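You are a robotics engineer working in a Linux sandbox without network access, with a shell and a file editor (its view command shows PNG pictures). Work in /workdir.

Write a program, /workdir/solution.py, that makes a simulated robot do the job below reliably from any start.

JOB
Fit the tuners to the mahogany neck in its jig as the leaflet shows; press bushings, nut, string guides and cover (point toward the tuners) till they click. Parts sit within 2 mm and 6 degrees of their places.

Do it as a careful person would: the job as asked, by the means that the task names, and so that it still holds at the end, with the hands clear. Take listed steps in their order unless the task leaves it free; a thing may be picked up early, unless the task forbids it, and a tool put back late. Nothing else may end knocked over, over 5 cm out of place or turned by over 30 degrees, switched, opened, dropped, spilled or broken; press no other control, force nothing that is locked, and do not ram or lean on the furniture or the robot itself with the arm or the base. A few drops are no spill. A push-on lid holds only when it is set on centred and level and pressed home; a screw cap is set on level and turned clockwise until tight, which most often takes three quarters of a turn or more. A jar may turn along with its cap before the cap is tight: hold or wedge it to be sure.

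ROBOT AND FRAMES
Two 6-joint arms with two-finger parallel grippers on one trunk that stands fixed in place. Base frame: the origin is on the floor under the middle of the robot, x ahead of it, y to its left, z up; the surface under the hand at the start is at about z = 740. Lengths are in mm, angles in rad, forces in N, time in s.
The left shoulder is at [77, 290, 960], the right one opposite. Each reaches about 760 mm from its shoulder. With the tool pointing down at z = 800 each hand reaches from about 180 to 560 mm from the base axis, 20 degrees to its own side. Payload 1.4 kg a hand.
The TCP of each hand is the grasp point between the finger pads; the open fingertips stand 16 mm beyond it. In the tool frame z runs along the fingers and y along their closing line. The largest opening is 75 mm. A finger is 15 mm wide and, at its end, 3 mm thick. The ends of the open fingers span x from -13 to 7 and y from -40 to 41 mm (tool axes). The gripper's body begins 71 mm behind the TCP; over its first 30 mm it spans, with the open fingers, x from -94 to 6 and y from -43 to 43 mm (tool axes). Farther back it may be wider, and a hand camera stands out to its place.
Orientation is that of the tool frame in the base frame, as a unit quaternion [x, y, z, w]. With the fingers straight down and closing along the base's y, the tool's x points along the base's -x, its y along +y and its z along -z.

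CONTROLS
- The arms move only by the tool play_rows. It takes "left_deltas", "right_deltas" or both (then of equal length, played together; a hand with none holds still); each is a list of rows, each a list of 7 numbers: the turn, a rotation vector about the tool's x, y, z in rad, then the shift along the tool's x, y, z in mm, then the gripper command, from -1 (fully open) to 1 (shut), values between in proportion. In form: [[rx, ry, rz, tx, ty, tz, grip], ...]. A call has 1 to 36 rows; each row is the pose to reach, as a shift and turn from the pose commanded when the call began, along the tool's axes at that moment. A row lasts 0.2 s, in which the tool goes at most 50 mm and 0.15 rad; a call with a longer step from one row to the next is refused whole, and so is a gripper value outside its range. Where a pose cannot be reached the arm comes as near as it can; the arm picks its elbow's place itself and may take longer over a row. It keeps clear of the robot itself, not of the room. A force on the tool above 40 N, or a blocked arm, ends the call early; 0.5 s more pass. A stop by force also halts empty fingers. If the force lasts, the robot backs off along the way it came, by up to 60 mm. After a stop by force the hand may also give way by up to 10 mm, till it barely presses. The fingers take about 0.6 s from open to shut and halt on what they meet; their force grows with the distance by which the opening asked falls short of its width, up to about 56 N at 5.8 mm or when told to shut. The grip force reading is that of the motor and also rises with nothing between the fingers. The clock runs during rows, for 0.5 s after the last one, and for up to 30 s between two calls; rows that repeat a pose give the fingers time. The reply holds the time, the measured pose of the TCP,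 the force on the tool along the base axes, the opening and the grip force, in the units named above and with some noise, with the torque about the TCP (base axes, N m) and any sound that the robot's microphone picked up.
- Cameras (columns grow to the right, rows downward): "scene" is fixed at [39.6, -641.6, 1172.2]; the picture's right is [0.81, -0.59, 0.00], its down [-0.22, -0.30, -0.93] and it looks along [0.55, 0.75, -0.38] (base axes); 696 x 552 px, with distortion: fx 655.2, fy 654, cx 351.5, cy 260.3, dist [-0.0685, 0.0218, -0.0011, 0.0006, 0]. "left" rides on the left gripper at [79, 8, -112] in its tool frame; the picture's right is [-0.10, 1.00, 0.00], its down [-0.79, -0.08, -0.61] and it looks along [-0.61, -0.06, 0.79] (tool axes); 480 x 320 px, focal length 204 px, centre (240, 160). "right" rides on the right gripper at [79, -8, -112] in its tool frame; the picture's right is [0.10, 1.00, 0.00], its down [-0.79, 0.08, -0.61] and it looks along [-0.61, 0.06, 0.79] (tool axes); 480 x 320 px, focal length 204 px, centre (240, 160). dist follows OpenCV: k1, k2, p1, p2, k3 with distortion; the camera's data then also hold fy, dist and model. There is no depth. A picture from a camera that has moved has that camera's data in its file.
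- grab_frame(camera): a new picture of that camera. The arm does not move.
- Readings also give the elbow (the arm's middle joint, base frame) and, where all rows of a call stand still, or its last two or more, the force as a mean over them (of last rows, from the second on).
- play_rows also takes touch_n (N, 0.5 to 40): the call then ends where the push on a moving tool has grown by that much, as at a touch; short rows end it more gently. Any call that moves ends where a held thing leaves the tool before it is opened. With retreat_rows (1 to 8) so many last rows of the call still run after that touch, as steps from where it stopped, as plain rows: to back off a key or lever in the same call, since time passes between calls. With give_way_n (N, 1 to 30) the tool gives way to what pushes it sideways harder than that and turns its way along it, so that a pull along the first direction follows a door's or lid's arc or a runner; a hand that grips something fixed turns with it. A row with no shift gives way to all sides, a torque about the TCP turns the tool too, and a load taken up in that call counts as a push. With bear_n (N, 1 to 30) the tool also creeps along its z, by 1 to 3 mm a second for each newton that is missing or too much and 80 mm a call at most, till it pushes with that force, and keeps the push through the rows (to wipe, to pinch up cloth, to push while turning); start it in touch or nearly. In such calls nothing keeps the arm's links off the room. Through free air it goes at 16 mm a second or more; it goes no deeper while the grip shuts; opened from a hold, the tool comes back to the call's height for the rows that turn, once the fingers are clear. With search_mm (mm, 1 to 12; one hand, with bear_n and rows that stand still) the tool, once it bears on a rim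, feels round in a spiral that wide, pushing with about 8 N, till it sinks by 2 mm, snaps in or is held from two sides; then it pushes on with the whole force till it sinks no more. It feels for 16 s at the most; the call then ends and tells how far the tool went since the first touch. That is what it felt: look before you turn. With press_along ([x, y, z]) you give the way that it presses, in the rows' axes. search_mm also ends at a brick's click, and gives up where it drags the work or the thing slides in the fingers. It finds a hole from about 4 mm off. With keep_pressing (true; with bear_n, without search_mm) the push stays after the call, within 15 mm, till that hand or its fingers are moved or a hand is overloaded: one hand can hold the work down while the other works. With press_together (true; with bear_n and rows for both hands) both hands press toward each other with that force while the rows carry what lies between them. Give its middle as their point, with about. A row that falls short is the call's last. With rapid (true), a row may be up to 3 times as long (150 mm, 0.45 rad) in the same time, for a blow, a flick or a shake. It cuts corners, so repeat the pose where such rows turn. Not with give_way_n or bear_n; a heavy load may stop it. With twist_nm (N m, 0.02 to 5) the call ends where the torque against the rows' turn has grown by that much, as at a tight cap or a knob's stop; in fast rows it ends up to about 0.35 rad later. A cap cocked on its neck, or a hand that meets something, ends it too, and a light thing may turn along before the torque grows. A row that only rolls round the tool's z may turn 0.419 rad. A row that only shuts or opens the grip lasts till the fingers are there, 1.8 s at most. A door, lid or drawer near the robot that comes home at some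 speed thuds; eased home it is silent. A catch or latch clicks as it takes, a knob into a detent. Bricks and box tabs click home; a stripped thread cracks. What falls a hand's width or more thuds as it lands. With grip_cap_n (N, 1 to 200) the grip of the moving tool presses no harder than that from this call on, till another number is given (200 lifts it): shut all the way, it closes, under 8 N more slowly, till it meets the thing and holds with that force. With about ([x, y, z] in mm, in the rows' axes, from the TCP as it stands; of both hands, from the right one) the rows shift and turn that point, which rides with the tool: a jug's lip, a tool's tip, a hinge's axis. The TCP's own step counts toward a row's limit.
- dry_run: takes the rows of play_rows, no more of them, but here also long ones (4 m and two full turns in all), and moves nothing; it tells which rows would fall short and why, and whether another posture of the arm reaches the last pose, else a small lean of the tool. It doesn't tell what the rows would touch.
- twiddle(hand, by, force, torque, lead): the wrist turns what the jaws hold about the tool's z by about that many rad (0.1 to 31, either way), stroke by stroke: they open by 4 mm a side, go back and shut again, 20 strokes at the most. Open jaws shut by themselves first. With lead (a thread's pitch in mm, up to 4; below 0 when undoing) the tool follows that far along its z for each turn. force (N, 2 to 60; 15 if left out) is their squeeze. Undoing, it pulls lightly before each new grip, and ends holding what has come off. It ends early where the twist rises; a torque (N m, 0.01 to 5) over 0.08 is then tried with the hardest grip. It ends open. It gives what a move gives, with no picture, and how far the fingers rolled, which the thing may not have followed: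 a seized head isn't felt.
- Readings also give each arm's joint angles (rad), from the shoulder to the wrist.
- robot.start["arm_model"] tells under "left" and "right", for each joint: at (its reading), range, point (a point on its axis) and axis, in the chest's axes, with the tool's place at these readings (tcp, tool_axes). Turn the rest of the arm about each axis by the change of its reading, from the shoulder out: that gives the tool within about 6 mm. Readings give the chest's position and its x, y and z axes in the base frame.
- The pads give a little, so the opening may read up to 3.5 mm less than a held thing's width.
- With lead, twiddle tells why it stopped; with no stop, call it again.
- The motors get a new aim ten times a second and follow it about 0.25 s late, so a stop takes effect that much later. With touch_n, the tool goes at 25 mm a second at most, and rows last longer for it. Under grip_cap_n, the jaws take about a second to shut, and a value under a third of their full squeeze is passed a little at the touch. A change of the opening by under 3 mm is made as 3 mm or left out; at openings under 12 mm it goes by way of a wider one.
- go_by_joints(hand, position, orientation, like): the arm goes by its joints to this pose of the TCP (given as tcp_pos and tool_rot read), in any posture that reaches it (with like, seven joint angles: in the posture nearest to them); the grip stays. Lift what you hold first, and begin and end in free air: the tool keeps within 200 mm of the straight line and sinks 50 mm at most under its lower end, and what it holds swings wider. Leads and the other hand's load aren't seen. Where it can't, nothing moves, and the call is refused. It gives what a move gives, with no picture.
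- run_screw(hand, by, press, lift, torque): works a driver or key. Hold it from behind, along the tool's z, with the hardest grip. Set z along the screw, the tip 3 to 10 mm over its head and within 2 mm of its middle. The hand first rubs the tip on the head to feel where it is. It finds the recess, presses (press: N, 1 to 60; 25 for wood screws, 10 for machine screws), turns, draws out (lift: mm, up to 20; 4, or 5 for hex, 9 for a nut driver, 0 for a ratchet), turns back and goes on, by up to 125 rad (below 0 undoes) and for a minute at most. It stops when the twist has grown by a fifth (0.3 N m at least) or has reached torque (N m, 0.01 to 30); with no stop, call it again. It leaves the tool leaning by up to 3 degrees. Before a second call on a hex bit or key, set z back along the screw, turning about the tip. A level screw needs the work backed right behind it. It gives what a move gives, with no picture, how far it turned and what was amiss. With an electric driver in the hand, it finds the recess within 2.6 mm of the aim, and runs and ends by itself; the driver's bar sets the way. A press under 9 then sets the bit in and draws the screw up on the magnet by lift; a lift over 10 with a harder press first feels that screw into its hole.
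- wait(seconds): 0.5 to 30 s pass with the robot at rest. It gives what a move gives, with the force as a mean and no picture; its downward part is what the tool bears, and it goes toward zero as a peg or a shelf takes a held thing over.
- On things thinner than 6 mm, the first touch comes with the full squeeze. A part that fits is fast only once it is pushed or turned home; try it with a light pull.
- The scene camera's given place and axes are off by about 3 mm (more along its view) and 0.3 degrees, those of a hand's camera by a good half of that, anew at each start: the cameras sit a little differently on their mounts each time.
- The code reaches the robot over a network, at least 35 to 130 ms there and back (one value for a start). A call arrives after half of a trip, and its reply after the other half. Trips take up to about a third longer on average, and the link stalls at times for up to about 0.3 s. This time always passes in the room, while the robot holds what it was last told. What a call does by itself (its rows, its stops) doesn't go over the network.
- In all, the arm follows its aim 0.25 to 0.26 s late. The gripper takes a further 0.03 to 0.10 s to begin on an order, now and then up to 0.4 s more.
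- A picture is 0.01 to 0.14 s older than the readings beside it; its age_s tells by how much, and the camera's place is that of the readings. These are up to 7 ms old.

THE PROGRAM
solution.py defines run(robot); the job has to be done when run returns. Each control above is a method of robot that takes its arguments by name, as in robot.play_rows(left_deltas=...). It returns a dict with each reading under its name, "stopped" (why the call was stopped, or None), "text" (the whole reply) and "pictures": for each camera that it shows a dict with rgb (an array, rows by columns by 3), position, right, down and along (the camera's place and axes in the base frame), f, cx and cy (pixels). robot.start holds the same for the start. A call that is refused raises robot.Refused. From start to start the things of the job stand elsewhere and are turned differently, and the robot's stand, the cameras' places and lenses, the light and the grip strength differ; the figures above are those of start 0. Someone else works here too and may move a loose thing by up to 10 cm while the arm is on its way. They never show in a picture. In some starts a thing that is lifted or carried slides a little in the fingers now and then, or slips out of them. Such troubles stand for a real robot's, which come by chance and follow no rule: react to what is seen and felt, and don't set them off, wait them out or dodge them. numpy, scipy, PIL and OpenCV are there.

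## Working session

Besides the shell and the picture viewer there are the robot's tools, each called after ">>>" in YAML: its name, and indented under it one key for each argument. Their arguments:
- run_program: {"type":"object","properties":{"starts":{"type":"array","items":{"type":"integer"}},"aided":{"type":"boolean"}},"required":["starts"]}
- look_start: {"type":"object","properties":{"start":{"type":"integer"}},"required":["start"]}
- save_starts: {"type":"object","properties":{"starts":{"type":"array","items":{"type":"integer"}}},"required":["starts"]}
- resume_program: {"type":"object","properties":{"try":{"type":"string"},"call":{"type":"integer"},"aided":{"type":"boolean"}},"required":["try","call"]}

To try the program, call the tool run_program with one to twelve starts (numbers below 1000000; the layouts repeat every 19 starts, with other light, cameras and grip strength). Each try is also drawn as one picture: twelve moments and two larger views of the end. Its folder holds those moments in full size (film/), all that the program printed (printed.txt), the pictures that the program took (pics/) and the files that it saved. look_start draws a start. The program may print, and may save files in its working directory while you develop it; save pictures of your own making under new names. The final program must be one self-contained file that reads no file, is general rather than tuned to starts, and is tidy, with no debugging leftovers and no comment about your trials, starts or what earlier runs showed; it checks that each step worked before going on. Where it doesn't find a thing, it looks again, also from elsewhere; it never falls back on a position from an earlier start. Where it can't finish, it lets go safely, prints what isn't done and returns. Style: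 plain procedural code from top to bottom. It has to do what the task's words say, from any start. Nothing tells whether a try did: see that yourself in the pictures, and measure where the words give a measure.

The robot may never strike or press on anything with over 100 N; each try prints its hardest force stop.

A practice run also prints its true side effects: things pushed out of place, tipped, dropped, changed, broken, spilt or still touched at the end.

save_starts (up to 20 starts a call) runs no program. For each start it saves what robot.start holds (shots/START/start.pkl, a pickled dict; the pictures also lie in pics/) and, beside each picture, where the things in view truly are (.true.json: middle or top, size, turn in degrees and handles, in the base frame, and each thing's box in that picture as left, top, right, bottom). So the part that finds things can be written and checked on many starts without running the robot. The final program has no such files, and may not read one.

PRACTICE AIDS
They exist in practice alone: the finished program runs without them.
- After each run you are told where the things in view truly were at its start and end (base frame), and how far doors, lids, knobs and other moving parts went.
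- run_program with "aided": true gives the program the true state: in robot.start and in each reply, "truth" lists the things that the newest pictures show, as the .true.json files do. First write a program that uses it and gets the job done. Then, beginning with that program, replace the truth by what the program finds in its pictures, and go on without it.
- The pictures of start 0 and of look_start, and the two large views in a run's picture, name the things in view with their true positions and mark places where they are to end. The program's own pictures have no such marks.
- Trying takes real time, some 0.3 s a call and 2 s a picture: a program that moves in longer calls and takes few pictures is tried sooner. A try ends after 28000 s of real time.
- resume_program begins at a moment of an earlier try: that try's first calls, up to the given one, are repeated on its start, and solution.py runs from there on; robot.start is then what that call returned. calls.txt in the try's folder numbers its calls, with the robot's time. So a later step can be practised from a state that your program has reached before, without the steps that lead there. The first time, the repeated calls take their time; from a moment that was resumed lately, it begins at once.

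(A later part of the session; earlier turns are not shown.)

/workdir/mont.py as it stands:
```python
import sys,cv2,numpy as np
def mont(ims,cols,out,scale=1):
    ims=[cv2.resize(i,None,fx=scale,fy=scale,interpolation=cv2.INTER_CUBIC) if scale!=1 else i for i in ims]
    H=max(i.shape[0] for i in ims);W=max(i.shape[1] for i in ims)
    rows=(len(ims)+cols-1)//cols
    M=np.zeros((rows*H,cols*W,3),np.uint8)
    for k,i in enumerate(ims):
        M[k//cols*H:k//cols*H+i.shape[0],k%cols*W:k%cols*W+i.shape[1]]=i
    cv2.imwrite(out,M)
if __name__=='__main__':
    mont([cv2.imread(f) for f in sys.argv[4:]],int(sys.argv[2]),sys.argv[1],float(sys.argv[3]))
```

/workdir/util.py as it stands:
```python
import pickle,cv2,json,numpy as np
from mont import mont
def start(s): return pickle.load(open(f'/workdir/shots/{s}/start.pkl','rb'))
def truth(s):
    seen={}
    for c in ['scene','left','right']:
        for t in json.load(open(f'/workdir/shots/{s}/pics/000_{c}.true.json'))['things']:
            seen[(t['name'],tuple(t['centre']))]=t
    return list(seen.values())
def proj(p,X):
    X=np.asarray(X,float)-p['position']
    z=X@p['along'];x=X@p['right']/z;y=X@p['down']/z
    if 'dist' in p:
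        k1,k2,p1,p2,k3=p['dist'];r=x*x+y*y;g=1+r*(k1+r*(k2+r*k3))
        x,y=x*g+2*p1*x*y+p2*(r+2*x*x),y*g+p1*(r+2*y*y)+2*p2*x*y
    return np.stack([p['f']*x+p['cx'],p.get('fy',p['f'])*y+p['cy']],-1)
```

```bash
cd /workdir && cat src/j_neck.py src/k_fit.py src/z_run.py
```

```text
# ---------------------------------------------------------------- the neck

NECK_WEIGHT, NECK_LEVEL, POST_TOP = 4.0, 770.3, 796.6
NECK_SEARCH = [(60, -330), (-60, -330), (-60, -170), (60, -170), (60, 0), (-60, 0), (-60, 200), (60, 200)]


def neck_grip(start, goal):
    """The left tool's pose on the neck; it leans toward the robot as far as the reach demands."""
    choices = np.array([(yaw, pitch, lean) for yaw in (-90, 90) for pitch in range(-20, 31, 5) for lean in range(0, 37, 3)]) * DEG
    grips = np.array([pose(turn(-Y * lean) @ pointing_down(yaw, pitch), (0, NECK_BALANCE, 16 + 7 * lean)) for yaw, pitch, lean in choices])
    grips[:, 2, 3] += np.clip(TABLE + 4 - apply(start, NECK_BALANCE * Y[None])[0, 2], 0, 3)
    costs = 8 * choices[:, 2] ** 2 + 3 * (choices[:, 1] - 0.1) ** 2
    for frame, weight in ((start, 0.3), (shifted(start, 45 * Z), 0.3), (goal, 1), (shifted(goal, 45 * Z), 0.3)):
        costs += weight * (reach_cost("left", frame @ grips) + body_cost(frame @ grips, 70))
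    if costs.min() == np.inf:
        raise Setback("the neck is out of reach")
    note("neckgrip", choice=choices[costs.argmin()] / DEG, cost=costs.min())
    return grips[costs.argmin()]


def neck_goal(lift=0.0):
    return S.body["jig"] @ pose(position=(NECK_LEVEL + lift) * Z)


def neck_offsets(goal):
    """How far the neck's head, its middle and its heel are from where this pose has them."""
    points = np.outer([0, NECK_BALANCE, NECK_END], Y)
    return apply(S.body["neck"], points) - apply(goal, points)


def neck_is_down(across=1.3):
    """Whether the neck lies true; the margin kept for errors of measurement shrinks with each setback."""
    (head, middle, _), across = neck_offsets(neck_goal()), min(across + 0.2 * S.setbacks, 1.9)
    return max(length(head[:2]), length(middle[:2])) < across and max(abs(head[2]), abs(middle[2])) < 1.5


def neck_is_on_posts():
    head = neck_offsets(neck_goal())[0]
    return length(head[:2]) < 4 and head[2] < POST_TOP - NECK_LEVEL - 3.5


def see_neck():
    """Measures where the neck lies, by views of its head, its middle and its heel; seeks it if it has moved."""
    known = S.body["neck"]
    for sought in (False, True):
        if sought:
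            x, y = apply(known, NECK_BALANCE * Y[None])[0, :2]
            targets = [(np.clip(x + i, -110, 130), np.clip(y + j, -250, 480)) for i, j in NECK_SEARCH]
            find_neck(overview(np.array(targets), 250), (x, y, 765), (110, 110, 25), (0.07, 0.5, 0.5))
        disturb("neck", [0.003, 0.02, 0.005, 1.5, 1.5, 1], NECK_BALANCE * Y)
        disturb("jig", [0, 0, 0.001, 0.4, 0.4, 0], 240 * Y)
        views = overview(apply(S.body["neck"], np.outer([-45, 60, 250, 490], Y))[:, :2], 210)
        note("neck", views=views, off=list(neck_offsets(neck_goal())), neck=dg(S.body["neck"]), truth_=trf("mahog", 0))
        if sum(view.neck_matches for view in views) > 70 * len(views) > 0:
            return
    S.body["neck"] = known
    raise Setback("the neck isn't to be found")


def see_carried_neck(hands, doubt=1.0):
    """Measures how the neck hangs in the left hand, whose arm flexes under the load."""
    arm, state, part = S.arm["left"], ARM_STATE["left"], BODY_STATE["neck"]
    S.body["neck"] = tool_pose("left") @ arm.held.frame
    S.spread[state, state][-6:, -6:] += np.diag(2 * doubt * REMAINDER) ** 2
    modes, carried = error_modes("left", arm.reading, arm.angles, arm.slack), np.eye(STATE_SIZE)
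    modes[3:] += np.cross(modes[:3].T, S.body["neck"][:3, 3] - tool_pose("left")[:3, 3]).T
    carried[part], carried[part, state] = 0, modes
    S.spread = carried @ S.spread @ carried.T
    disturb("neck", [0.02, 0.015 * doubt, 0.002 * doubt, 0.4 * doubt, 2.5, 0.4 * doubt], NECK_BALANCE * Y)
    for hand in hands:
        look(hand)
    note("carried", views=[S.seen[hand] for hand in hands], off=list(neck_offsets(neck_goal())), roll=dg(S.body["neck"])[1] / DEG)
    arm.held.frame = inverse(tool_pose("left")) @ S.body["neck"]


def steer_neck(frame):
    held = S.arm["left"].held
    nudge("left", frame @ inverse(held.frame), (held.frame @ [0, 80, 0, 1])[:3], [170, 60, 200])


def grasp_neck():
    arm, grip = S.arm["left"], neck_grip(S.body["neck"], neck_goal())
    tool = S.body["neck"] @ grip
    arm.grip = 1 - 70 / 37.5
    travel("left", shifted(tool, -45 * tool[:3, 2]))
    disturb("neck", [0.001, 0.005, 0.001, 1, 1, 0.3], NECK_BALANCE * Y)
    if look("left").neck_matches < 25:
        raise Setback("the neck isn't where it was")
    tool = S.body["neck"] @ grip
    glide("left", shifted(tool, -12 * tool[:3, 2]), 8)
    settle("left", tool, 1.5, 2, 4, np.zeros(3), pace=5)
    miss = miss_of("left", tool, np.zeros(3))
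    if length(miss) > 6:
        raise Setback("the fingers don't get down beside the neck")
    set_fingers("left", 0)
    note("shut", miss=twist_between(tool, tool_pose("left")), width=arm.width)
    arm.held = Record(kind="neck", frame=inverse(tool_pose("left")) @ S.body["neck"], width=48)
    check_grip("left")
    see_carried_neck(["left"], 3)
    bear("left", NECK_WEIGHT)
    see_carried_neck(["left"], 2)


def release_neck(frame):
    """Lets the neck down the last bit to this pose, and takes the hand off it."""
    steer_neck(shifted(frame, -Z))
    S.body["neck"] = frame
    bear("left", 0.0)
    S.arm["left"].held = None
    set_fingers("left", 66)
    tool = tool_pose("left")
    glide("left", shifted(tool, -45 * tool[:3, 2]), 8)


def carry_neck(frame, pace):
    if glide("left", frame @ inverse(S.arm["left"].held.frame), pace)["stopped"]:
        raise Setback("the neck met something on its way")
    see_carried_neck(["left"], 2)


def carry_neck_over(frame):
    """Lifts the neck clear of the posts, levels it and brings it over this pose."""
    middle, goal = (apply(each, NECK_BALANCE * Y[None])[0] for each in (S.body["neck"], frame))
    carry_neck(shifted(S.body["neck"], max(POST_TOP + 4 - middle[2], 8) * Z), 6)
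    carry_neck(shifted(frame, np.r_[0.85 * (middle - goal)[:2], POST_TOP + 20 - goal[2]]), 8)
    carry_neck(shifted(frame, (POST_TOP + 18 - goal[2]) * Z), 10)


def put_neck_down():
    """Lets go of the neck where it is safe: on the posts if it is on them, or else on its cradle."""
    see_carried_neck(["left"], 2)
    frame = neck_goal() if neck_is_on_posts() else S.cradle
    if frame is S.cradle:
        carry_neck_over(frame)
    for lift in (10, 3, 3):
        steer_neck(shifted(frame, lift * Z))
        see_carried_neck(["left"])
    release_neck(frame)


def lower_neck():
    """Steers the carried neck, watched by the right camera, over the posts and down on them."""
    clear, waited = POST_TOP - NECK_LEVEL, 0
    travel("right", viewpoint("right", neck_goal(clear + 10)[:3, 3], 200, steepness=17 * DEG)[0], np.inf)
    for _ in range(90):
        see_carried_neck(HANDS)
        head, middle, heel = neck_offsets(neck_goal())
        astray = max(length(head[:2]), abs(middle[0]) / 1.4) - 0.07 * waited
        if neck_is_on_posts():
            lift = max(head[2] - 9, 3)
            if head[2] < 5.5 and heel[2] < 6 and astray < 0.6:
                return
        elif astray < (0.9 if head[2] > clear + 1.5 else 1.6) and head[2] < clear + 7 and middle[2] > clear - 1.5:
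            lift, waited = clear - 7, -1
        else:
            lift = clear + 4
        waited += lift in (3, clear + 4) or waited < 0
        steer_neck(neck_goal(lift))
    raise Setback("the neck won't go down over the posts")


def mount_neck():
    """Puts the neck on the tuners' posts, or sets it straight if it is on them."""
    see_neck()
    if S.setbacks and not neck_is_on_posts():
        if abs(neck_offsets(neck_goal())[0, 0]) < 95:
            grasp_neck()
            put_neck_down()
            see_neck()
        seat_tuners()
    if not neck_is_down():
        grasp_neck()
        if not neck_is_on_posts():
            carry_neck_over(neck_goal())
        lower_neck()
        release_neck(neck_goal())
        see_neck()
    if not neck_is_down():
        raise Setback("the neck doesn't lie true")
    note_neck_in_place()


# ---------------------------------------------------------------- the push fits

def note_neck_in_place():
    """Drops the landmarks that the neck now hides, and takes the tuners to stand in its holes."""
    S.marks = S.marks[(S.marks[:, 16] != list(BODY_STATE).index("jig")) | (S.marks[:, 2] <= 760)]
    for part in S.parts:
        if part.fitted:
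            x, y = min(POSTS, key=lambda post: length(part.frame[:2, 3] - post))
            part.frame[:2, 3] = on_neck(x, y, 0)[:2, 3]
    S.clicks = 0


def on_neck(x, y, z):
    return S.body["neck"] @ pose(position=(x, y, z))


# For each push fit: how far above home the part first meets its place, how far above home it is let go
# (0 if it is pressed home while held), the height of the face to press on, and the fingers' opening for that.
FITS = {"bushing": Record(entry=18.2, release=4.5, face=9.0, opening=9.0),
        "nut": Record(entry=6.0, release=0.0, face=9.6, opening=0.0),
        "cover": Record(entry=6.1, release=3.0, face=8.95, opening=0.0),
        "guide": Record(entry=6.4, release=0.0, face=15.8, opening=0.0)}
FORCES = (5, 10, 15, 20, 24, 28, 31, 34)


def press_home(part):
    """Presses on a part that stands in its place until it clicks, with the hand turned another way each time."""
    fit, tried = FITS[part.kind], []
    for _ in range(8):
        map_obstacles(part)
        local = inverse(S.body["neck"]) @ part.frame
        tools, tips = pressing_poses((part.frame @ [0, 0, fit.face, 1])[:3])
        costs = {hand: pose_cost(hand, tools, fit.opening) - 0.5 * (hand == S.active) for hand in HANDS}
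        for hand, tool in tried:
            costs[hand] += 1.5 * np.exp(-(length(tools[:, :3, 0] - tool[:3, 0]) / 0.6) ** 2)
        hand = min(HANDS, key=lambda each: costs[each].min())
        tool, edge = tools[costs[hand].argmin()], tips[costs[hand].argmin()]
        tried.append((hand, tool))
        note("pressplan", hand=hand, cost=costs[hand].min(), yaw=costs[hand].argmin() // 8 * 10, pitch=costs[hand].argmin() % 8 * 5 + 5)
        S.arm[hand].grip = 1 - 25 / 37.5
        travel(hand, shifted(tool, 24 * Z))
        set_fingers(hand, fit.opening)
        settle(hand, shifted(tool, 12 * Z), 1.5, 2, 3, edge, pace=5)
        look(hand)
        tool = shifted(tool, (S.body["neck"] @ local - part.frame)[:3, 3])
        for _ in range(3):
            settle(hand, shifted(tool, 3.5 * Z), 0.7, 1.5, 4, edge)
            settle(hand, tool, 0, 0, 1, edge)
            if length(miss_of(hand, tool, edge)[:2]) < 1.1:
                break
        note("touch", part=part, miss=miss_of(hand, tool, edge))
        press(hand, edge, FORCES)
        glide(hand, shifted(tool, 22 * Z), 6)
        set_fingers(hand, 25)
        jolt()
        if S.clicks > 0:
            return
    part.fitted, part.lodged = False, True
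    raise Setback(f"the {part.kind} doesn't click")


def jolt():
    """Allows that a press has shifted the neck and the jig a little."""
    for name in ("neck", "jig"):
        disturb(name, [0, 0, 0.001, 0.4, 0.4, 0], 240 * Y)


def insert(kind, place):
    """Brings a loose part to its place on the neck and lets it go there, pressed home if the grip allows."""
    fit = FITS[kind]
    hand = fetch(kind, shifted(on_neck(*place), fit.release * Z))
    goal = hold_over(hand, equal_goals(kind, shifted(on_neck(*place), fit.release * Z)), fit.entry - fit.release + 7)
    goal = pose(goal[:3, :3], on_neck(*place)[:3, 3])
    depth = min(6, fit.entry - fit.release)
    lower_into(hand, shifted(goal, (fit.entry - depth) * Z), depth)
    bring(hand, shifted(goal, fit.release * Z), 3, 1.5, 2)
    if not fit.release:
        note("inhand", part=Record(kind=kind, frame=tool_pose(hand) @ S.arm[hand].held.frame))
        press(hand, (S.arm[hand].held.frame @ [0, 0, fit.face / 2, 1])[:3], FORCES)
    jolt()
    return let_go(hand)


def fit_part(kind, place):
    """Puts a part in its place on the neck and presses it until it clicks.

    A part that has clicked is fast in the neck and is not touched again.
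    """
    if S.clicks < 1:
        part = found_in_place(kind, on_neck(*place), 3.5) or insert(kind, place)
    if S.clicks < 1:
        confirm(part, on_neck(*place), 3.0, 2.2, -1.5, 4.5, 10 * DEG)
        press_home(part)
    part = new_part(kind, on_neck(*place), edges=1.0)
    part.fitted = True
    S.parts = [each for each in S.parts if each.fitted or distance_to(part, middle_of(each)) > 2.5] + [part]
    drop_covered_marks(part)
    S.clicks = 0


def drop_covered_marks(part):
    """Drops the neck's landmarks under a fitted part."""
    hull = apply(inverse(S.body["neck"]) @ part.frame, S.shapes[part.kind].hull)[:, :2]
    covered = np.all((S.marks[:, :2] > hull.min(0) - 1.5) & (S.marks[:, :2] < hull.max(0) + 1.5), 1)
    S.marks = S.marks[~(covered & (S.marks[:, 16] == list(BODY_STATE).index("neck")))]


# ---------------------------------------------------------------- the job

def free_hands():
    """Leaves both hands open and up, setting down what they still hold."""
    for hand, arm in S.arm.items():
        if arm.held and arm.held.kind == "neck":
            put_neck_down()
        elif arm.held:
            rise(hand)
            set_aside(hand)
        if arm.load:
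            bear(hand, 0.0)
        if arm.grip > 0.6:
            set_fingers(hand, 22)
        rise(hand)


def accomplish(task, kind, step, *details):
    """Takes a step of the job, which needs a loose part of this kind, and takes it afresh after each setback."""
    outer = S.setbacks
    for S.setbacks in range(14):
        try:
            free_hands()
            take_stock(kind)
            step(*details)
            S.setbacks = outer
            return
        except (Setback, S.robot.Refused) as trouble:
            print(f"{task}: {trouble}")
            note("setback", trouble=str(trouble))
    raise Defeat


def check_neck():
    """Sets the neck straight again if the pressing has shifted it."""
    see_neck()
    note("final", off=list(neck_offsets(neck_goal())))
    if not neck_is_down(1.8):
        mount_neck()


def withdraw():
    """Takes the hands away from the work; what can't be set down in good order is lowered until it touches."""
    for hand, arm in S.arm.items():
        try:
            free_hands()
        except (Setback, S.robot.Refused):
            pass
        try:
            if arm.held:
                arm.held, arm.load = None, 0.0
                glide(hand, shifted(tool_pose(hand), (TABLE + 10 - tool_pose(hand)[2, 3]) * Z), 5, touch_n=6)
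                set_fingers(hand, arm.width + 12)
            park(hand)
        except (Setback, S.robot.Refused) as trouble:
            print(f"The {hand} hand stays where it is: {trouble}")


# The steps in the leaflet's order: name, kind of loose part, function, and the function's arguments.
STEPS = [("finding the things", None, survey), ("the tuners", None, seat_tuners), ("the neck", None, mount_neck),
         *((f"bushing {k + 1}", "bushing", fit_part, "bushing", (x, y, 8.1)) for k, (x, y) in enumerate(POSTS)),
         ("the nut", "nut", fit_part, "nut", (0, 103.3, 20)), ("the cover", "cover", fit_part, "cover", (0, 74, 7.9)),
         *((f"string guide {k + 1}", "guide", fit_part, "guide", (x, y, 7.6)) for k, (x, y) in enumerate(GUIDE_HOLES)),
         ("the last check of the neck", None, check_neck)]


def run(robot):
    begin(robot)
    work()


def work():
    try:
        for step in STEPS[S.done:]:
            accomplish(*step)
            S.done += 1
            checkpoint(step[0])
        print("All parts are fitted.")
    except Defeat:
        print("Not done:", ", ".join(step[0] for step in STEPS[S.done:]))
    withdraw()
```

```bash
cd /workdir && cat src/c_bench.py src/f_survey.py
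```

```text
# ---------------------------------------------------------------- the bench and its landmarks

TABLE, TABLE_FRONT = 740.0, -210.0
# Slabs as (body, centre x, centre y, half width, half length, top).
SLABS = {"jig": ("jig", 0, 239.2, 52, 316.3, 754), "nest": ("jig", 0, 0, 35.8, 62.1, 765),
         "cork": ("jig", 0, 518, 36, 26, 770), "strip": ("strip", 0, 0, 24, 260, 749),
         "board": ("board", 0, 0, 130, 75, 749)}
# Surfaces whose edges are landmarks: the colour channel that falls across the edge, the least and
# greatest tone (red, blue, brightness) just inside it, and whether only its far edges will do.
SURFACES = {"jig": (1, 0, 0, 0.25, -9, -0.1, 9, -0.03, 9, 0), "nest": (-1, 0, 1, -9, 0.35, -9, 9, 9, 9, 0),
            "cork": (1, 0, 0, 0.45, -9, -0.4, 9, 9, 9, 0), "strip": (1, 0, 0, 0.36, -9, -0.8, 9, 9, 0.45, 0),
            "board": (1, 0, 0, 0.36, -9, -0.8, 9, 9, 0.45, 0), "mahogany": (1, 0, 0, 0.6, -9, -1.1, 9, 9, 0.3, 0),
            "fret": (1, 0, 0, 0.15, -0.2, -0.3, 0.7, 0.4, 9, 0), "rosewood": (0, -1, 0, 0.2, -0.05, -1.7, 0.9, 0.6, -0.3, 1)}

# The neck's frame has its origin under the headstock, midway between the middle post holes.
HEAD_TOP, FINGERBOARD_TOP, NECK_BALANCE, NECK_END = 14.0, 26.0, 255.0, 545.2
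POSTS = [(x, y) for y in (-40, 0, 40) for x in (21, -21)]
GUIDE_HOLES = [(19, 70.2), (-19, 70.2)]
CAVITY = (4.0, 63, 85)  # half width, from, to
NUT_EDGE = 105.9
HEAD_SIDE = [(0, -72.2), (38.7, -61), (37.2, -20), (36.7, 20), (36.5, 50), (35, 62), (32.5, 73), (28.7, 83), (24, 93)]


def outline_marks(body, surface, corners, spacing, closed=True):
    """Landmarks along a level outline that has the surface on its left, seen from above."""
    corners, rows = np.array(corners, float), []
    for start, end in zip(corners, np.roll(corners, -1, 0) if closed else corners[1:]):
        count = max(round(length(end - start) / spacing), 1)
        for share in (np.arange(count) + 0.5) / count:
            rows.append(np.r_[start + share * (end - start), unit(end - start), SURFACES[surface],
                              list(BODY_STATE).index(body)])
    return np.array(rows)


def rectangle(x, y, wide, long, height):
    return [[x + i * wide, y + j * long, height] for i, j in ((-1, -1), (1, -1), (1, 1), (-1, 1))]


def circle(x, y, radius, height, count):
    angles, reach = np.arange(count) * 2 * np.pi / count, radius / np.cos(np.pi / count)
    return np.c_[x + reach * np.cos(angles), y + reach * np.sin(angles), np.full(count, height)]


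def bench_marks():
    return np.vstack([outline_marks(body, name, rectangle(*slab), 4 if name == "nest" else 6)
                      for name, (body, *slab) in SLABS.items()])


def neck_half_width(y):
    return 21.5 + (y - NUT_EDGE) * 6 / (NECK_END - NUT_EDGE)


def neck_marks():
    side = [(x, y, HEAD_TOP) for x, y in HEAD_SIDE]
    holes = [circle(x, y, 4.8, HEAD_TOP, 12) for x, y in POSTS] + [circle(x, y, 2.25, HEAD_TOP, 8) for x, y in GUIDE_HOLES]
    holes.append(rectangle(0, (CAVITY[1] + CAVITY[2]) / 2, CAVITY[0], (CAVITY[2] - CAVITY[1]) / 2, HEAD_TOP))
    frets = NUT_EDGE + 610 * (1 - 2 ** (-np.arange(22) / 12))
    marks = [outline_marks("neck", "mahogany", [(-x, y, z) for x, y, z in side[:0:-1]] + side, 5, False)]
    marks += [outline_marks("neck", "mahogany", hole[::-1], 3) for hole in holes]
    marks += [outline_marks("neck", "fret", [(-15 * k, y - 1.3 * k, FINGERBOARD_TOP + 0.6), (15 * k, y - 1.3 * k, FINGERBOARD_TOP + 0.6)], 8, False)
              for y in frets[1:] for k in (1, -1)]
    marks += [outline_marks("neck", "fret", circle(0, frets[n - 1:n + 1].mean(), 3.5, FINGERBOARD_TOP, 8), 9) for n in (3, 5, 7, 9, 15, 17, 19)]
    marks.append(outline_marks("neck", "rosewood", [(k * neck_half_width(y), y, FINGERBOARD_TOP) for k, y in (
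        (1, NUT_EDGE), (1, NECK_END), (-1, NECK_END), (-1, NUT_EDGE))], 7, False))
    return np.vstack(marks)


def expect_body(name, frame, spread, pivot=(0, 0, 0)):
    """Starts over with a body that is thought to lie about here."""
    part = BODY_STATE[name]
    S.body[name], S.state[part], S.spread[part], S.spread[:, part] = frame, 0, 0, 0
    disturb(name, spread, pivot)


def disturb(name, spread, pivot=(0, 0, 0)):
    """Allows that a body may have been turned about a point of it, and shifted, by so much."""
    part, modes = BODY_STATE[name], np.eye(6)
    modes[3:, :3] = np.cross(S.body[name][:3, :3] @ pivot, np.eye(3)).T
    S.spread[part, part] += modes * np.square(spread) @ modes.T


def match_marks(view, camera, points, tangents, marks, reach):
    """Seeks each landmark across its edge; gives its error in pixels and whether it was found."""
    pixels, normals, _, _ = edge_geometry(camera, points, tangents)
    steps = np.arange(-np.ceil(reach.max()) - 3, np.ceil(reach.max()) + 3.1, 0.5)
    line = pixels[:, None] + normals[:, None] * steps[:, None]
    channel = np.sum(sample(view.rgb, line) * marks[:, None, 6:9], -1)
    tone = np.roll(sample(view.tone, line), 3, 1)
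    fall = np.roll(channel, 2, 1) - np.roll(channel, -2, 1)
    good = np.all((tone > marks[:, None, 9:12]) & (tone < marks[:, None, 12:15]), -1) & (fall > 10)
    inner, outer = np.roll(channel, 3, 1), np.roll(channel, -4, 1)
    good &= (inner - outer > 0.2 * np.maximum(abs(inner), abs(outer))) & (abs(steps) <= reach[:, None])
    good &= sample(view.mask, line, cv2.INTER_NEAREST) == 0
    error, merit = best_peaks(fall, good * fall * np.exp(-(steps / reach[:, None]) ** 2), steps)
    return error, merit > 0


def locate(view, widest=9.0):
    """Corrects the camera's pose and the filter by the landmarks in a picture.

    The landmarks that are surest come first; as they pin the pose down, the others come in reach.
    """
    arm, names = S.arm[view.hand], list(BODY_STATE)
    modes = np.zeros((30, STATE_SIZE))
    modes[:6, ARM_STATE[view.hand]] = error_modes(view.hand, arm.reading, arm.angles, arm.slack)
    modes[6:, 68:] = np.eye(24)
    prior = inverse(modes @ S.spread @ modes.T + 1e-12 * np.eye(30))
    start = true_camera(view.hand, arm.reading, arm.angles, arm.slack)
    hub = (start @ inverse(arm.mount))[:3, 3]
    twists, normal, marks = np.zeros(30), prior, S.marks
    owner = marks[:, 16].astype(int)
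    for stage in range(8):
        camera = twisted(start, twists[:6], hub)
        frames = np.array([twisted(S.body[name], twists[6 + 6 * k:12 + 6 * k]) for k, name in enumerate(names)])[owner]
        points = np.einsum("nij,nj->ni", frames[:, :3, :3], marks[:, :3]) + frames[:, :3, 3]
        tangents = np.einsum("nij,nj->ni", frames[:, :3, :3], marks[:, 3:6])
        pixels, _, gain, depth = edge_geometry(camera, points, tangents)
        slopes = np.zeros((len(marks), 30))
        slopes[:, :6] = -np.c_[np.cross(points - hub, gain), gain]
        for k in range(4):
            slopes[:, 6 + 6 * k:12 + 6 * k] = np.c_[np.cross(points - frames[:, :3, 3], gain), gain] * (owner == k)[:, None]
        doubt = np.sqrt(np.sum(slopes @ inverse(normal) * slopes, 1))
        seen = (depth > 30) & (depth < 480) & np.all((pixels > 3) & (pixels < (476, 316)), 1) & (doubt < widest)
        outward = np.cross(tangents, Z)
        seen &= (np.sum(gain * outward, 1) > 0.25) & (sample(view.mask, pixels, cv2.INTER_NEAREST) == 0)
        seen &= (marks[:, 15] == 0) | (np.sum(outward * (points - camera[:3, 3]), 1) > 0)
        if seen.sum() < 8:
            return view
        reach = np.maximum(3 * doubt[seen], max(5 - stage / 2, 2))
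        error, found = match_marks(view, camera, points[seen], tangents[seen], marks[seen], reach)
        slopes, error, scale = slopes[seen][found], error[found], np.maximum(reach[found] / 6, 0.3)
        step = np.zeros(30)
        for _ in range(4):
            weight = (0.02 if stage < 4 else 0.15) / (scale**2 + (error - slopes @ step) ** 2)
            normal = prior + slopes.T * weight @ slopes
            step = np.linalg.solve(normal, slopes.T @ (weight * error) - prior @ twists)
        twists += step
        if stage >= 4 and reach.max() < 4 and abs(slopes @ step).max(initial=0) < 0.3:
            break
    matched = owner[seen][found][abs(error - slopes @ step) < 0.7]
    view.matches, view.neck_matches = len(matched), np.sum(matched == names.index("neck"))
    if view.matches < 25:
        return view
    spreading = S.spread @ modes.T @ prior
    S.state += spreading @ twists
    S.spread -= spreading @ (inverse(prior) - inverse(normal)) @ spreading.T
    S.spread = (S.spread + S.spread.T) / 2
    for name in names:
        S.body[name], S.state[BODY_STATE[name]] = twisted(S.body[name], S.state[BODY_STATE[name]]), 0
    view.camera = true_camera(view.hand, arm.reading, arm.angles, arm.slack)
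    return view


def look(hand):
    return locate(snap(hand))


def nest_in(view):
    """The middle of the blue nest in the bench frame as this view has it, or None."""
    blue = ((view.tone[..., 1] > 0.35) & (view.tone[..., 2] > -1.1) & (view.tone[..., 0] < 0.05)).astype(np.uint8)
    count, labels, stats, _ = cv2.connectedComponentsWithStats(cv2.morphologyEx(blue, cv2.MORPH_OPEN, np.ones((3, 3))))
    if count < 2 or stats[1:, 4].max() < 150:
        return None
    points = on_level(view.camera, np.argwhere(labels == 1 + stats[1:, 4].argmax())[:, ::-1], 762)
    return np.percentile(points, [2, 98], axis=0).mean(0) * [1, 1, 0]


def anchor(view):
    """Ties this arm's errors to the nest, which the view has to show whole."""
    arm, middle = S.arm[view.hand], nest_in(view)
    if middle is None:
        raise Setback("the nest isn't in view")
    modes = np.zeros((6, STATE_SIZE))
    modes[:, ARM_STATE[view.hand]] = error_modes(view.hand, arm.reading, arm.angles, arm.slack)
    lever = middle + 762 * Z - (view.camera @ inverse(arm.mount))[:3, 3]
    sight = middle + 762 * Z - view.camera[:3, 3]
    slopes = (np.eye(3) - np.outer(sight / sight[2], Z))[:2] @ np.c_[np.cross(np.eye(3), lever).T, np.eye(3)] @ modes
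    gain = S.spread @ slopes.T @ inverse(slopes @ S.spread @ slopes.T + 9 * np.eye(2))
    S.state -= gain @ middle[:2]
    S.spread -= gain @ slopes @ S.spread
    return locate(view)


def expect_bench():
    """What is known of the bench before the first look: its layout, but not quite its place."""
    S.marks = bench_marks()
    expect_body("strip", pose(position=(-129.5, 187.5, 0)), [1e-5, 1e-5, 0.02, 7, 7, 0.01])
    expect_body("board", pose(position=(0, -187, 0)), [1e-5, 1e-5, 0.05, 8, 8, 0.01])
    expect_body("neck", pose(position=(132, 0, 0)), [1e-5] * 6)
    expect_body("jig", np.eye(4), [1e-5] * 6)
    for axis in (25, 26):
        both = np.array([axis, axis + 34])
        S.spread[np.ix_(both, both)] += 20.0**2


# ---------------------------------------------------------------- getting to know the bench

def view_of(hand, target, distance, **options):
    tool, cost = viewpoint(hand, np.array(target, float), distance, **options)
    if np.isinf(cost):
        raise Setback(f"the {hand} camera can't get there")
    travel(hand, tool, np.inf)
    return look(hand)


def nest_sides_found(view):
    """How many of the nest's sides lie in the picture just where they should."""
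    marks = outline_marks("jig", "nest", rectangle(*SLABS["nest"][1:]), 4)
    error, found = match_marks(view, view.camera, marks[:, :3], marks[:, 3:6], marks, np.full(len(marks), 3.0))
    return sum(np.mean((found & (abs(error) < 1))[marks[:, 3:6] @ way > 0.9]) > 0.35 for way in (X, Y, -X, -Y))


def find_nest(hand, first):
    """Looks for the nest, centres the camera on it and ties the arm to the bench."""
    for guess in ((0, 0), (0, 0), (-100, -100), (-100, 100), (100, 100), (100, -100)):
        target = np.r_[guess, 762.0]
        for _ in range(4):
            travel(hand, viewpoint(hand, target, 290, steepness=15 * DEG)[0], np.inf)
            view = snap(hand)
            middle = nest_in(view)
            if middle is None or length(middle[:2] - target[:2]) < 35:
                break
            target[:2] = middle[:2]
        if middle is None:
            continue
        if first:
            S.origin = S.origin + middle
            view.camera = shifted(view.camera, -middle)
        saved = S.state.copy(), S.spread.copy(), dict(S.body)
        if nest_sides_found(anchor(view)) == 4:
            return view
        S.state, S.spread, S.body = saved
    raise Setback("the nest wasn't found")


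def measure_fingers(hand):
    """Sees the fingers against the bench at three openings."""
    shots = []
    for width in (75, 45, 20):
        set_fingers(hand, width)
        shots.append((snap(hand), S.arm[hand].width))
    fit_fingers(hand, shots)


SURVEY = {"right": [(0, -110), (-130, -150), (-130, -270), (0, -260), (130, -270), (130, -140), (120, 20), (-130, -30)],
          "left": [(130, 130), (130, 300), (110, 460), (0, 480), (-130, 450), (-130, 330), (-130, 210), (-130, 90)]}
BENCH_AREAS = (((TABLE_FRONT, 80), (-90, 540)), ((TABLE_FRONT, 210), (-350, -90)))


def neck_pattern():
    """Points on and round the neck, and how each counts for mahogany, for rosewood and for a bright spot."""
    rows = [(x, y, HEAD_TOP, 0, 0, -3) for x, y in POSTS]
    rows += [(0, y, FINGERBOARD_TOP, 0, 0, 3) for y in (187.5, 245.3, 297, 343, 452.5, 481.3, 506.5)]
    for side in (1, -1):
        for gap, sign in ((-12, 0.5), (-4, 1), (4, -0.7), (12, -0.4)):
            rows += [(side * (x + gap), y, HEAD_TOP, sign, 0, 0) for x, y in HEAD_SIDE[1:]]
            rows += [(side * 12, -68 - gap, HEAD_TOP, sign, 0, 0)]
            rows += [(side * (neck_half_width(y) + gap), y, FINGERBOARD_TOP, 0, sign, 0) for y in np.linspace(115, 535, 12)]
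            rows += [(side * 12, y, FINGERBOARD_TOP, 0, sign, 0) for y in (NUT_EDGE - gap, NECK_END + gap)]
    return np.array(rows)


def neck_signs(view):
    """Where a picture shows mahogany, rosewood and bright spots, with a blank margin round it."""
    tone = cv2.GaussianBlur(view.tone, (0, 0), 1.2)
    woods = [np.exp(-np.sum(((tone - mean) / [0.08, 0.06, 0.8]) ** 2, -1) / 2) - 0.25 for mean in ((0.65, 0, -0.2), (0.34, 0.12, -0.45))]
    spots = np.clip(3 * (tone[..., 2] - cv2.GaussianBlur(tone[..., 2], (0, 0), 6)), -1, 1)
    return np.pad(np.dstack([*woods, spots]) * (view.mask == 0)[..., None], ((20, 20), (20, 20), (0, 0))).astype(np.float32)


def find_neck(views, centre, shifts, turns):
    """Finds the neck, whose middle is within so much of a centre: many guesses are improved, and ever fewer kept."""
    pattern, signs, chance = neck_pattern(), [neck_signs(view) for view in views], np.random.default_rng(S.setbacks)
    limits = np.r_[turns, shifts]
    guesses = (np.c_[chance.triangular(-1, 0, 1, (16000, 3)), chance.uniform(-1, 1, (16000, 3))] * limits)[:, None]
    for blur, kept in zip((9, 8, 7, 6, 5, 4, 4, 3, 3, 2, 2, 2, 1.5, 1.5, 1, 1), np.geomspace(300, 2, 16).astype(int)):
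        frames = pose(turn(guesses.reshape(-1, 6)[:, :3]), centre + guesses.reshape(-1, 6)[:, 3:]) @ pose(position=-NECK_BALANCE * Y)
        places, score = apply(frames, pattern[:, :3]).astype(np.float32), 0
        for view, sign in zip(views, signs):
            pixels, depth = project(view.camera, places)
            score = score + np.einsum("nij,ij,ni->n", sample(cv2.GaussianBlur(sign, (0, 0), blur), pixels + 20), pattern[:, 3:], depth > 20)
        scores = score.reshape(len(guesses), -1)
        best = guesses[np.arange(len(guesses)), scores.argmax(1)][np.argsort(-scores.max(1))[:kept]]
        steps = chance.normal(size=(kept, 4000 // kept, 6)) * blur * [0.002, 0.03, 0.003, 0.7, 2, 1]
        steps *= chance.uniform(0, 1, steps.shape) ** 2 * (np.arange(4000 // kept) > 0)[:, None]
        guesses = np.clip(best[:, None] + 2 * steps, -limits, limits)
    expect_body("neck", frames[score.argmax()], np.minimum([0.005, 0.03, 0.006, 1.5, 1.5, 1.5], limits), NECK_BALANCE * Y)


def survey():
    """Ties both arms to the bench, and finds the neck and the loose parts."""
    S.parts, S.cradle, S.neck_known, views = [], None, False, []
    forget()
    expect_bench()
    for hand in ("right", "left"):
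        views.append(find_nest(hand, hand == "right"))
        measure_fingers(hand)
        views += [view_of(hand, (x, y, 750), 210) for x, y in SURVEY[hand]]
    views = [view for view in views if view.matches > 40]
    find_neck(views, (135, 250, 764), (60, 60, 1), (0.002, 0.005, 0.1))
    S.cradle, S.neck_known, S.marks = S.body["neck"], True, np.vstack([bench_marks(), neck_marks()])
    map_ground()
    for area in BENCH_AREAS:
        S.parts += find_parts(views, area, known=S.parts)
    note("survey", views=views, found=S.parts)


def overview(targets, distance):
    """Pictures of these places on the bench, each by the hand that gets there most easily."""
    costs = [{hand: viewpoint(hand, np.r_[target, 750.0], distance)[1] + 0.004 * length(target + S.origin[:2] - [200, 300 * SIDE[hand]])
              for hand in HANDS} for target in targets]
    views = []
    for hand in sorted(HANDS, key=lambda each: each != S.active):
        for target, cost in zip(targets, costs):
            tool = viewpoint(hand, np.r_[target, 750.0], distance)[0]
            if hand == min(cost, key=cost.get) and cost[hand] < np.inf and can_reach(hand, [tool]):
                travel(hand, tool, np.inf)
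                views.append(look(hand))
    return views


def recount(views, area):
    """Strikes off the loose parts that have left an area, and adds those that are new in it."""
    map_ground()
    for part in [part for part in S.parts if not part.fitted and not part.lodged]:
        showing = views_on(views, middle_of(part))
        if showing and all(low < at < high for at, (low, high) in zip(middle_of(part), area)):
            seen = refit(part.kind, showing, part.frame, np.diag([0.01, 0.01, 0.02, 1, 1, 0.1]))
            if seen.colour < 0.1:
                S.parts.remove(part)
    found = find_parts(views, area, known=S.parts)
    S.parts += found
    note("recount", views=views, found=found)


def loose_parts(kind):
    return [part for part in S.parts if part.kind == kind and not part.fitted]


def take_stock(kind):
    """Looks round the place where a part went missing; if none of this kind is at hand, at those like it, and then all over."""
    if S.missed_at is not None:
        x, y = np.clip(S.missed_at[:2], [-90, -280], [110, 480])
        S.missed_at = None
        corners = [(x + i * 55, y + j * 55) for i, j in ((-1, -1), (1, -1), (1, 1), (-1, 1))]
        recount(overview(np.array(corners), 210), ((max(x - 140, TABLE_FRONT), min(x + 140, 215)), (max(y - 140, -400), min(y + 140, 620))))
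    while kind and not loose_parts(kind):
        alike = [part for part in S.parts if S.shapes[part.kind].colour == S.shapes[kind].colour
                 and not (part.fitted or part.lodged or part.inspected)]
        if not alike:
            break
        look_closer(min(alike, key=lambda part: part.edges))
    if kind and not loose_parts(kind):
        S.searches += 1
        targets = np.array(SURVEY["right"] + SURVEY["left"] + [(0, 0), (0, 160), (0, 320)]) + 45 * np.sin(S.searches * np.array([2.1, 1.3]))
        views = overview(targets, 190)
        S.parts = [part for part in S.parts if part.fitted or part.lodged]
        recount(views, ((TABLE_FRONT, 215), (-400, 620)))
```

```bash
cd /workdir && grep -n 'setback\|checkpoint\|lost' runs/051_start3/log.txt | cut -c1-200 | head -60; echo; grep -n 'setback\|checkpoint\|lost' runs/051_start0/log.txt | cut -c1-200 | head -60; cat lib.py | head -120
```

```text
2:85 checkpoint name=finding the things
77:149 checkpoint name=a tuner
197:388 checkpoint name=a tuner
258:467 checkpoint name=a tuner
333:532 checkpoint name=a tuner
413:597 checkpoint name=a tuner
455:645 checkpoint name=a tuner
462:654 checkpoint name=the tuners
510:772 setback trouble=the neck doesn't lie true
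533:850 setback trouble=the neck doesn't lie true
574:957 checkpoint name=the neck
684:1074 checkpoint name=bushing 1
841:1189 checkpoint name=bushing 2
1021:1325 checkpoint name=bushing 3
1096:1406 checkpoint name=bushing 4
1183:1491 checkpoint name=bushing 5
1204:1517 lost width=13.10 at=[-179.4  292.3  760.2]
1205:1517 setback trouble=the bushing isn't in the fingers as it should be
1233:1578 lost width=12.90 at=[-178.6  284.1  760.6]
1234:1578 setback trouble=the bushing isn't in the fingers as it should be
1446:1801 checkpoint name=bushing 6
1505:1870 setback trouble=the nut can't be brought to its place in this grip
1507:1872 setback trouble=the nut can't be brought to its place in this grip
1509:1873 setback trouble=the nut can't be brought to its place in this grip
1511:1874 setback trouble=the nut can't be brought to its place in this grip
1513:1875 setback trouble=the nut can't be brought to its place in this grip
1515:1876 setback trouble=the nut can't be brought to its place in this grip
1517:1877 setback trouble=the nut can't be brought to its place in this grip
1519:1878 setback trouble=the nut can't be brought to its place in this grip
1521:1879 setback trouble=the nut can't be brought to its place in this grip
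1523:1880 setback trouble=the nut can't be brought to its place in this grip
1525:1881 setback trouble=the nut can't be brought to its place in this grip
1527:1882 setback trouble=the nut can't be brought to its place in this grip
1529:1883 setback trouble=the nut can't be brought to its place in this grip
1531:1884 setback trouble=the nut can't be brought to its place in this grip

2:90 checkpoint name=finding the things
104:166 checkpoint name=a tuner
174:229 checkpoint name=a tuner
294:314 checkpoint name=a tuner
356:375 checkpoint name=a tuner
397:424 checkpoint name=a tuner
430:469 checkpoint name=a tuner
437:478 checkpoint name=the tuners
501:618 setback trouble=the neck doesn't lie true
534:713 checkpoint name=the neck
588:781 checkpoint name=bushing 1
644:850 checkpoint name=bushing 2
717:926 checkpoint name=bushing 3
774:995 checkpoint name=bushing 4
834:1064 checkpoint name=bushing 5
905:1140 checkpoint name=bushing 6
1225:1330 setback trouble=the nut won't go into its place
1320:1436 checkpoint name=the nut
1633:1620 setback trouble=the cover won't go into its place
1646:1651 setback trouble=the cover isn't where it was
1769:1856 checkpoint name=the cover
1782:1894 setback trouble=the guide isn't where it was
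1786:1937 setback trouble=the guide isn't where it was
1881:2061 checkpoint name=string guide 1
1963:2241 checkpoint name=string guide 2
1988:2341 setback trouble=the neck doesn't lie true
1991:2362 checkpoint name=the last check of the neck
# development: loads the source parts into this namespace
import glob,pickle,sys,time
for f in sorted(glob.glob('/workdir/src/*.py')): exec(compile(open(f).read(),f,'exec'))
from mont import mont
from util import start,truth
np.set_printoptions(precision=2,suppress=True,linewidth=180)
def bgr(v,gamma=1): return np.ascontiguousarray((np.clip(v[:,:,::-1]/255.,0,1)**gamma*255).astype(np.uint8))
def replay(path,each=None):
    D=pickle.load(open(path,'rb'));cur={}
    begin(Record(start=D['start'],grab_frame=lambda camera:{'pictures':{camera:cur['p']}}));expect_bench();V=[];first=True
    for h in HANDS[::-1]:
        cur['p']=D['start']['pictures'][h];v=snap(h);n=nest_in(v)
        try: fit_fingers(h,[(v,S.arm[h].width)])
        except Setback as e: print(e)
        if n is None: print('no nest',h);continue
        if first: S.origin=S.origin+n;v=snap(h);first=False
        anchor(v);V.append(v);v.tag='start';v.k=-1
    if each: each()
    for k,e in enumerate(D['log']):
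        if e['cam']=='scene': continue
        take_readings(e['read']);cur['p']=e['pic'];v=look(e['cam']);v.tag=e['tag'];v.k=k;v.truth=e['truth'];V.append(v)
    return V
def draw(v,pts,col=(0,0,255),im=None,sc=1):
    if im is None: im=cv2.resize(bgr(v.rgb),None,fx=sc,fy=sc,interpolation=cv2.INTER_CUBIC)
    uv,z=project(v.camera,pts)
    for u,w in (uv[z>20]+.5)*sc-.5:
        if abs(u)+abs(w)<1e4: cv2.circle(im,(int(round(u)),int(round(w))),0 if sc<3 else 1,col,-1)
    return im
def markpts():
    F=np.array([S.body[n] for n in BODY_STATE])[S.marks[:,16].astype(int)]
    return np.einsum('nij,nj->ni',F[:,:3,:3],S.marks[:,:3])+F[:,:3,3]
def ortho(V,x0,x1,y0,y1,z,sc,F=np.eye(4),pw=6):
    # picture right = +y, down = +x (so that it is seen from above, unmirrored)
    gy,gx=np.meshgrid(np.arange(y0,y1,1/sc),np.arange(x0,x1,1/sc));P=apply(F,np.stack([gx,gy,gx*0+z],-1).reshape(-1,3)).reshape(gx.shape+(3,));A=0;W=1e-30
    for v in V:
        if v.matches<60: continue
        uv,d=project(v.camera,P);ok=(d>20)&(uv[...,0]>0)&(uv[...,0]<479)&(uv[...,1]>0)&(uv[...,1]<319)
        uv=uv.astype('f4');ok&=cv2.remap(v.mask,uv,None,0)==0
        w=ok*((v.camera[2,3]-P[...,2])/np.maximum(d,20)**3*1e4)**pw
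        A=A+cv2.remap(v.rgb,uv,None,cv2.INTER_CUBIC)*w[...,None];W=W+w
    return A/W[...,None]
def grid(im,x0,y0,sc,step=10):
    for k in range(int(np.ceil(y0/step)),int((y0+im.shape[1]/sc)/step)+1):
        u=int(round((k*step-y0)*sc));cv2.line(im,(u,0),(u,8),(0,255,255));cv2.putText(im,str(k*step),(u-10,20),0,.4,(0,255,255))
        for j in range(int(np.ceil(x0/step)),int((x0+im.shape[0]/sc)/step)+1):
            w=int(round((j*step-x0)*sc));cv2.drawMarker(im,(u,w),(0,255,255),0,3)
            cv2.putText(im,str(j*step),(2,w+4),0,.4,(0,255,255))
    return im
def slim(v): return Record(**{**vars(v),'rgb':v.rgb.astype(np.uint8),'tone':None,'mat':S.arm[v.hand].mat if not hasattr(v,'mat') else v.mat})
def fat(v):
    rgb=v.rgb.astype('f4');l=np.log(rgb+2)
    return Record(**{**vars(v),'rgb':rgb,'tone':np.dstack([l[...,0]-l[...,1],l[...,2]-l[...,1],l[...,1]])-v.mat})
def extra(r): return [l for l in r['text'].split('\n') if not l.startswith(('left_','right_','chest','time_s','left joints','right joints','head pan','truth'))]
def overlay(v,parts,c,half,out=200):
    uv,d=project(v.camera,np.array(c,float));r=half*204/d;k=out/(2*r);A=np.array([[k,0,out/2-.5-k*uv[0]],[0,k,out/2-.5-k*uv[1]]])
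    im=cv2.warpAffine(bgr(v.rgb,.8),A,(out,out),flags=cv2.INTER_CUBIC)
    for p in parts:
        P=visible_edges(S.shapes[p.kind],p.frame[None],v,110)[0][0]
        for u,w in project(v.camera,P)[0]*k+A[:,2]:
            if 0<=u<out-1 and 0<=w<out-1: im[int(w+.5),int(u+.5)]=(255,0,255)
    return im
def mid(p):
    C=np.vstack([b.corners for b in S.shapes[p.kind].solids]);return apply(p.frame,((C.min(0)+C.max(0))/2)[None])[0]
def dg(T): return np.r_[turn_of(T),T[:3,3]]
def tilt(p): return np.degrees(np.arccos(np.clip(p.frame[2,2],-1,1)))
def text(im,t): cv2.putText(im,t,(2,12),0,.42,(0,255,255));return im
LOG=[]
def note(what,**k):
    if not hasattr(S.robot,'n'): return
    def sl(v):
        v=slim(v);v.maps=v.slopes=None;v.rgb=cv2.imencode('.png',v.rgb)[1];v.mask=cv2.imencode('.png',v.mask)[1];return v
    e=dict(what=what,call=S.robot.n,**k)
    if 'view' in e: e['view']=sl(e['view'])
    if 'views' in e: e['views']=[sl(v) for v in e['views']]
    for n in ('part',):
        if n in e and e[n] is not None: e[n]=Record(**vars(e[n]))
    if 'found' in e: e['found']=[Record(**vars(p)) for p in e['found']]
    if what not in('settle','nudge','press'): e['truth']=S.robot.truth;e['body']=dict(S.body)
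    if what not in('settle','nudge','press'):
        with open('notes.pkls','ab') as o: pickle.dump(e,o)
    def f(x):
        if isinstance(x,np.ndarray) and x.shape==(6,): return str(np.r_[x[:3]/DEG,x[3:]].round(1))
        if isinstance(x,Record) and hasattr(x,'kind'): return '<%s %s t%.0f c%.2f e%.2f>'%(x.kind,x.frame[:3,3].round(1),tilt(x),getattr(x,'colour',0),getattr(x,'edges',0))
        if isinstance(x,Record) and hasattr(x,'matches'): return 'm%d/%d'%(x.matches,x.neck_matches)
        if isinstance(x,Record): return ' '.join(f'{a}={f(b)}' for a,b in vars(x).items() if not (isinstance(b,np.ndarray) and b.ndim>1))
        if isinstance(x,list): return ','.join(map(f,x))
        if isinstance(x,float): return '%.2f'%x
        if isinstance(x,np.ndarray): return str(x.round(1))
        return str(x)
    with open('log.txt','a') as o: print(S.robot.n,what,*[f'{a}={f(b)}' for a,b in k.items()],file=o)
def checkpoint(name=None):
    d={k:v for k,v in vars(S).items() if k not in('robot','shapes','grips','obstacles','ground','footing','reply','seen')}
    pickle.dump(d,open(f'ck_{S.robot.n}.pkl','wb'));note('checkpoint',name=name)
def restore(robot,path):
    S.missed_at=None;S.searches=0;S.clicks=0;S.neck_known=True;S.setbacks=0;S.done=1
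    vars(S).update(pickle.load(open(path,'rb')));S.robot=robot;robot.n=int(path.split('_')[-1][:-4]);S.shapes=part_shapes();S.grips=part_grips();S.reply=robot.start
    if len(S.state)==86:
        S.state=np.r_[S.state,np.zeros(6)];P=np.eye(92)*1e-10;P[:86,:86]=S.spread;S.spread=P;S.body['jig']=np.eye(4);S.marks[S.marks[:,16]<0,16]=3
    for a in S.arm.values(): a.load=getattr(a,'load',0.);a.windup=getattr(a,'windup',np.zeros(6))
    for p in S.parts: p.failed=getattr(p,'failed',[]);p.tries=getattr(p,'tries',0);p.lodged=getattr(p,'lodged',False);p.inspected=getattr(p,'inspected',False);p.edges=getattr(p,'edges',1.)
    map_obstacles()
def savelog(): pickle.dump(dict(log=[],origin=S.origin,cradle=getattr(S,'cradle',None)),open('notes.pkl','wb'))
class Refused(Exception): pass
def entries(run,keep=lambda e:True):
    import os
    d='/workdir/runs/'+run if os.path.isdir('/workdir/runs/'+run) else glob.glob(f'/workdir/runs/{run}*')[0]
    f=open(d+'/notes.pkls','rb');S.shapes=getattr(S,'shapes',None) or part_shapes()
    while True:
        try: e=pickle.load(f)
        except EOFError: return
        if not keep(e): continue
        for v in e.get('views',[e['view']] if 'view' in e else []): v.rgb=cv2.imdecode(v.rgb,-1);v.mask=cv2.imdecode(v.mask,-1)
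        yield e
def tru(name,zmin=770):
    r=[]
    for t in S.robot.truth or []:
        p=[v for k,v in t.items() if k.startswith(('middle','centre','center','pos'))]
        if name in t['name'] and p and p[0][2]>zmin: r.append([round(a) for a in p[0]])
    return r
def trf(name,zmin=770): return str([(t['centre'],t.get('tilt'),t.get('foot_top_z')) for t in S.robot.truth or [] if name in t['name'] and t['centre'][2]>zmin])
```

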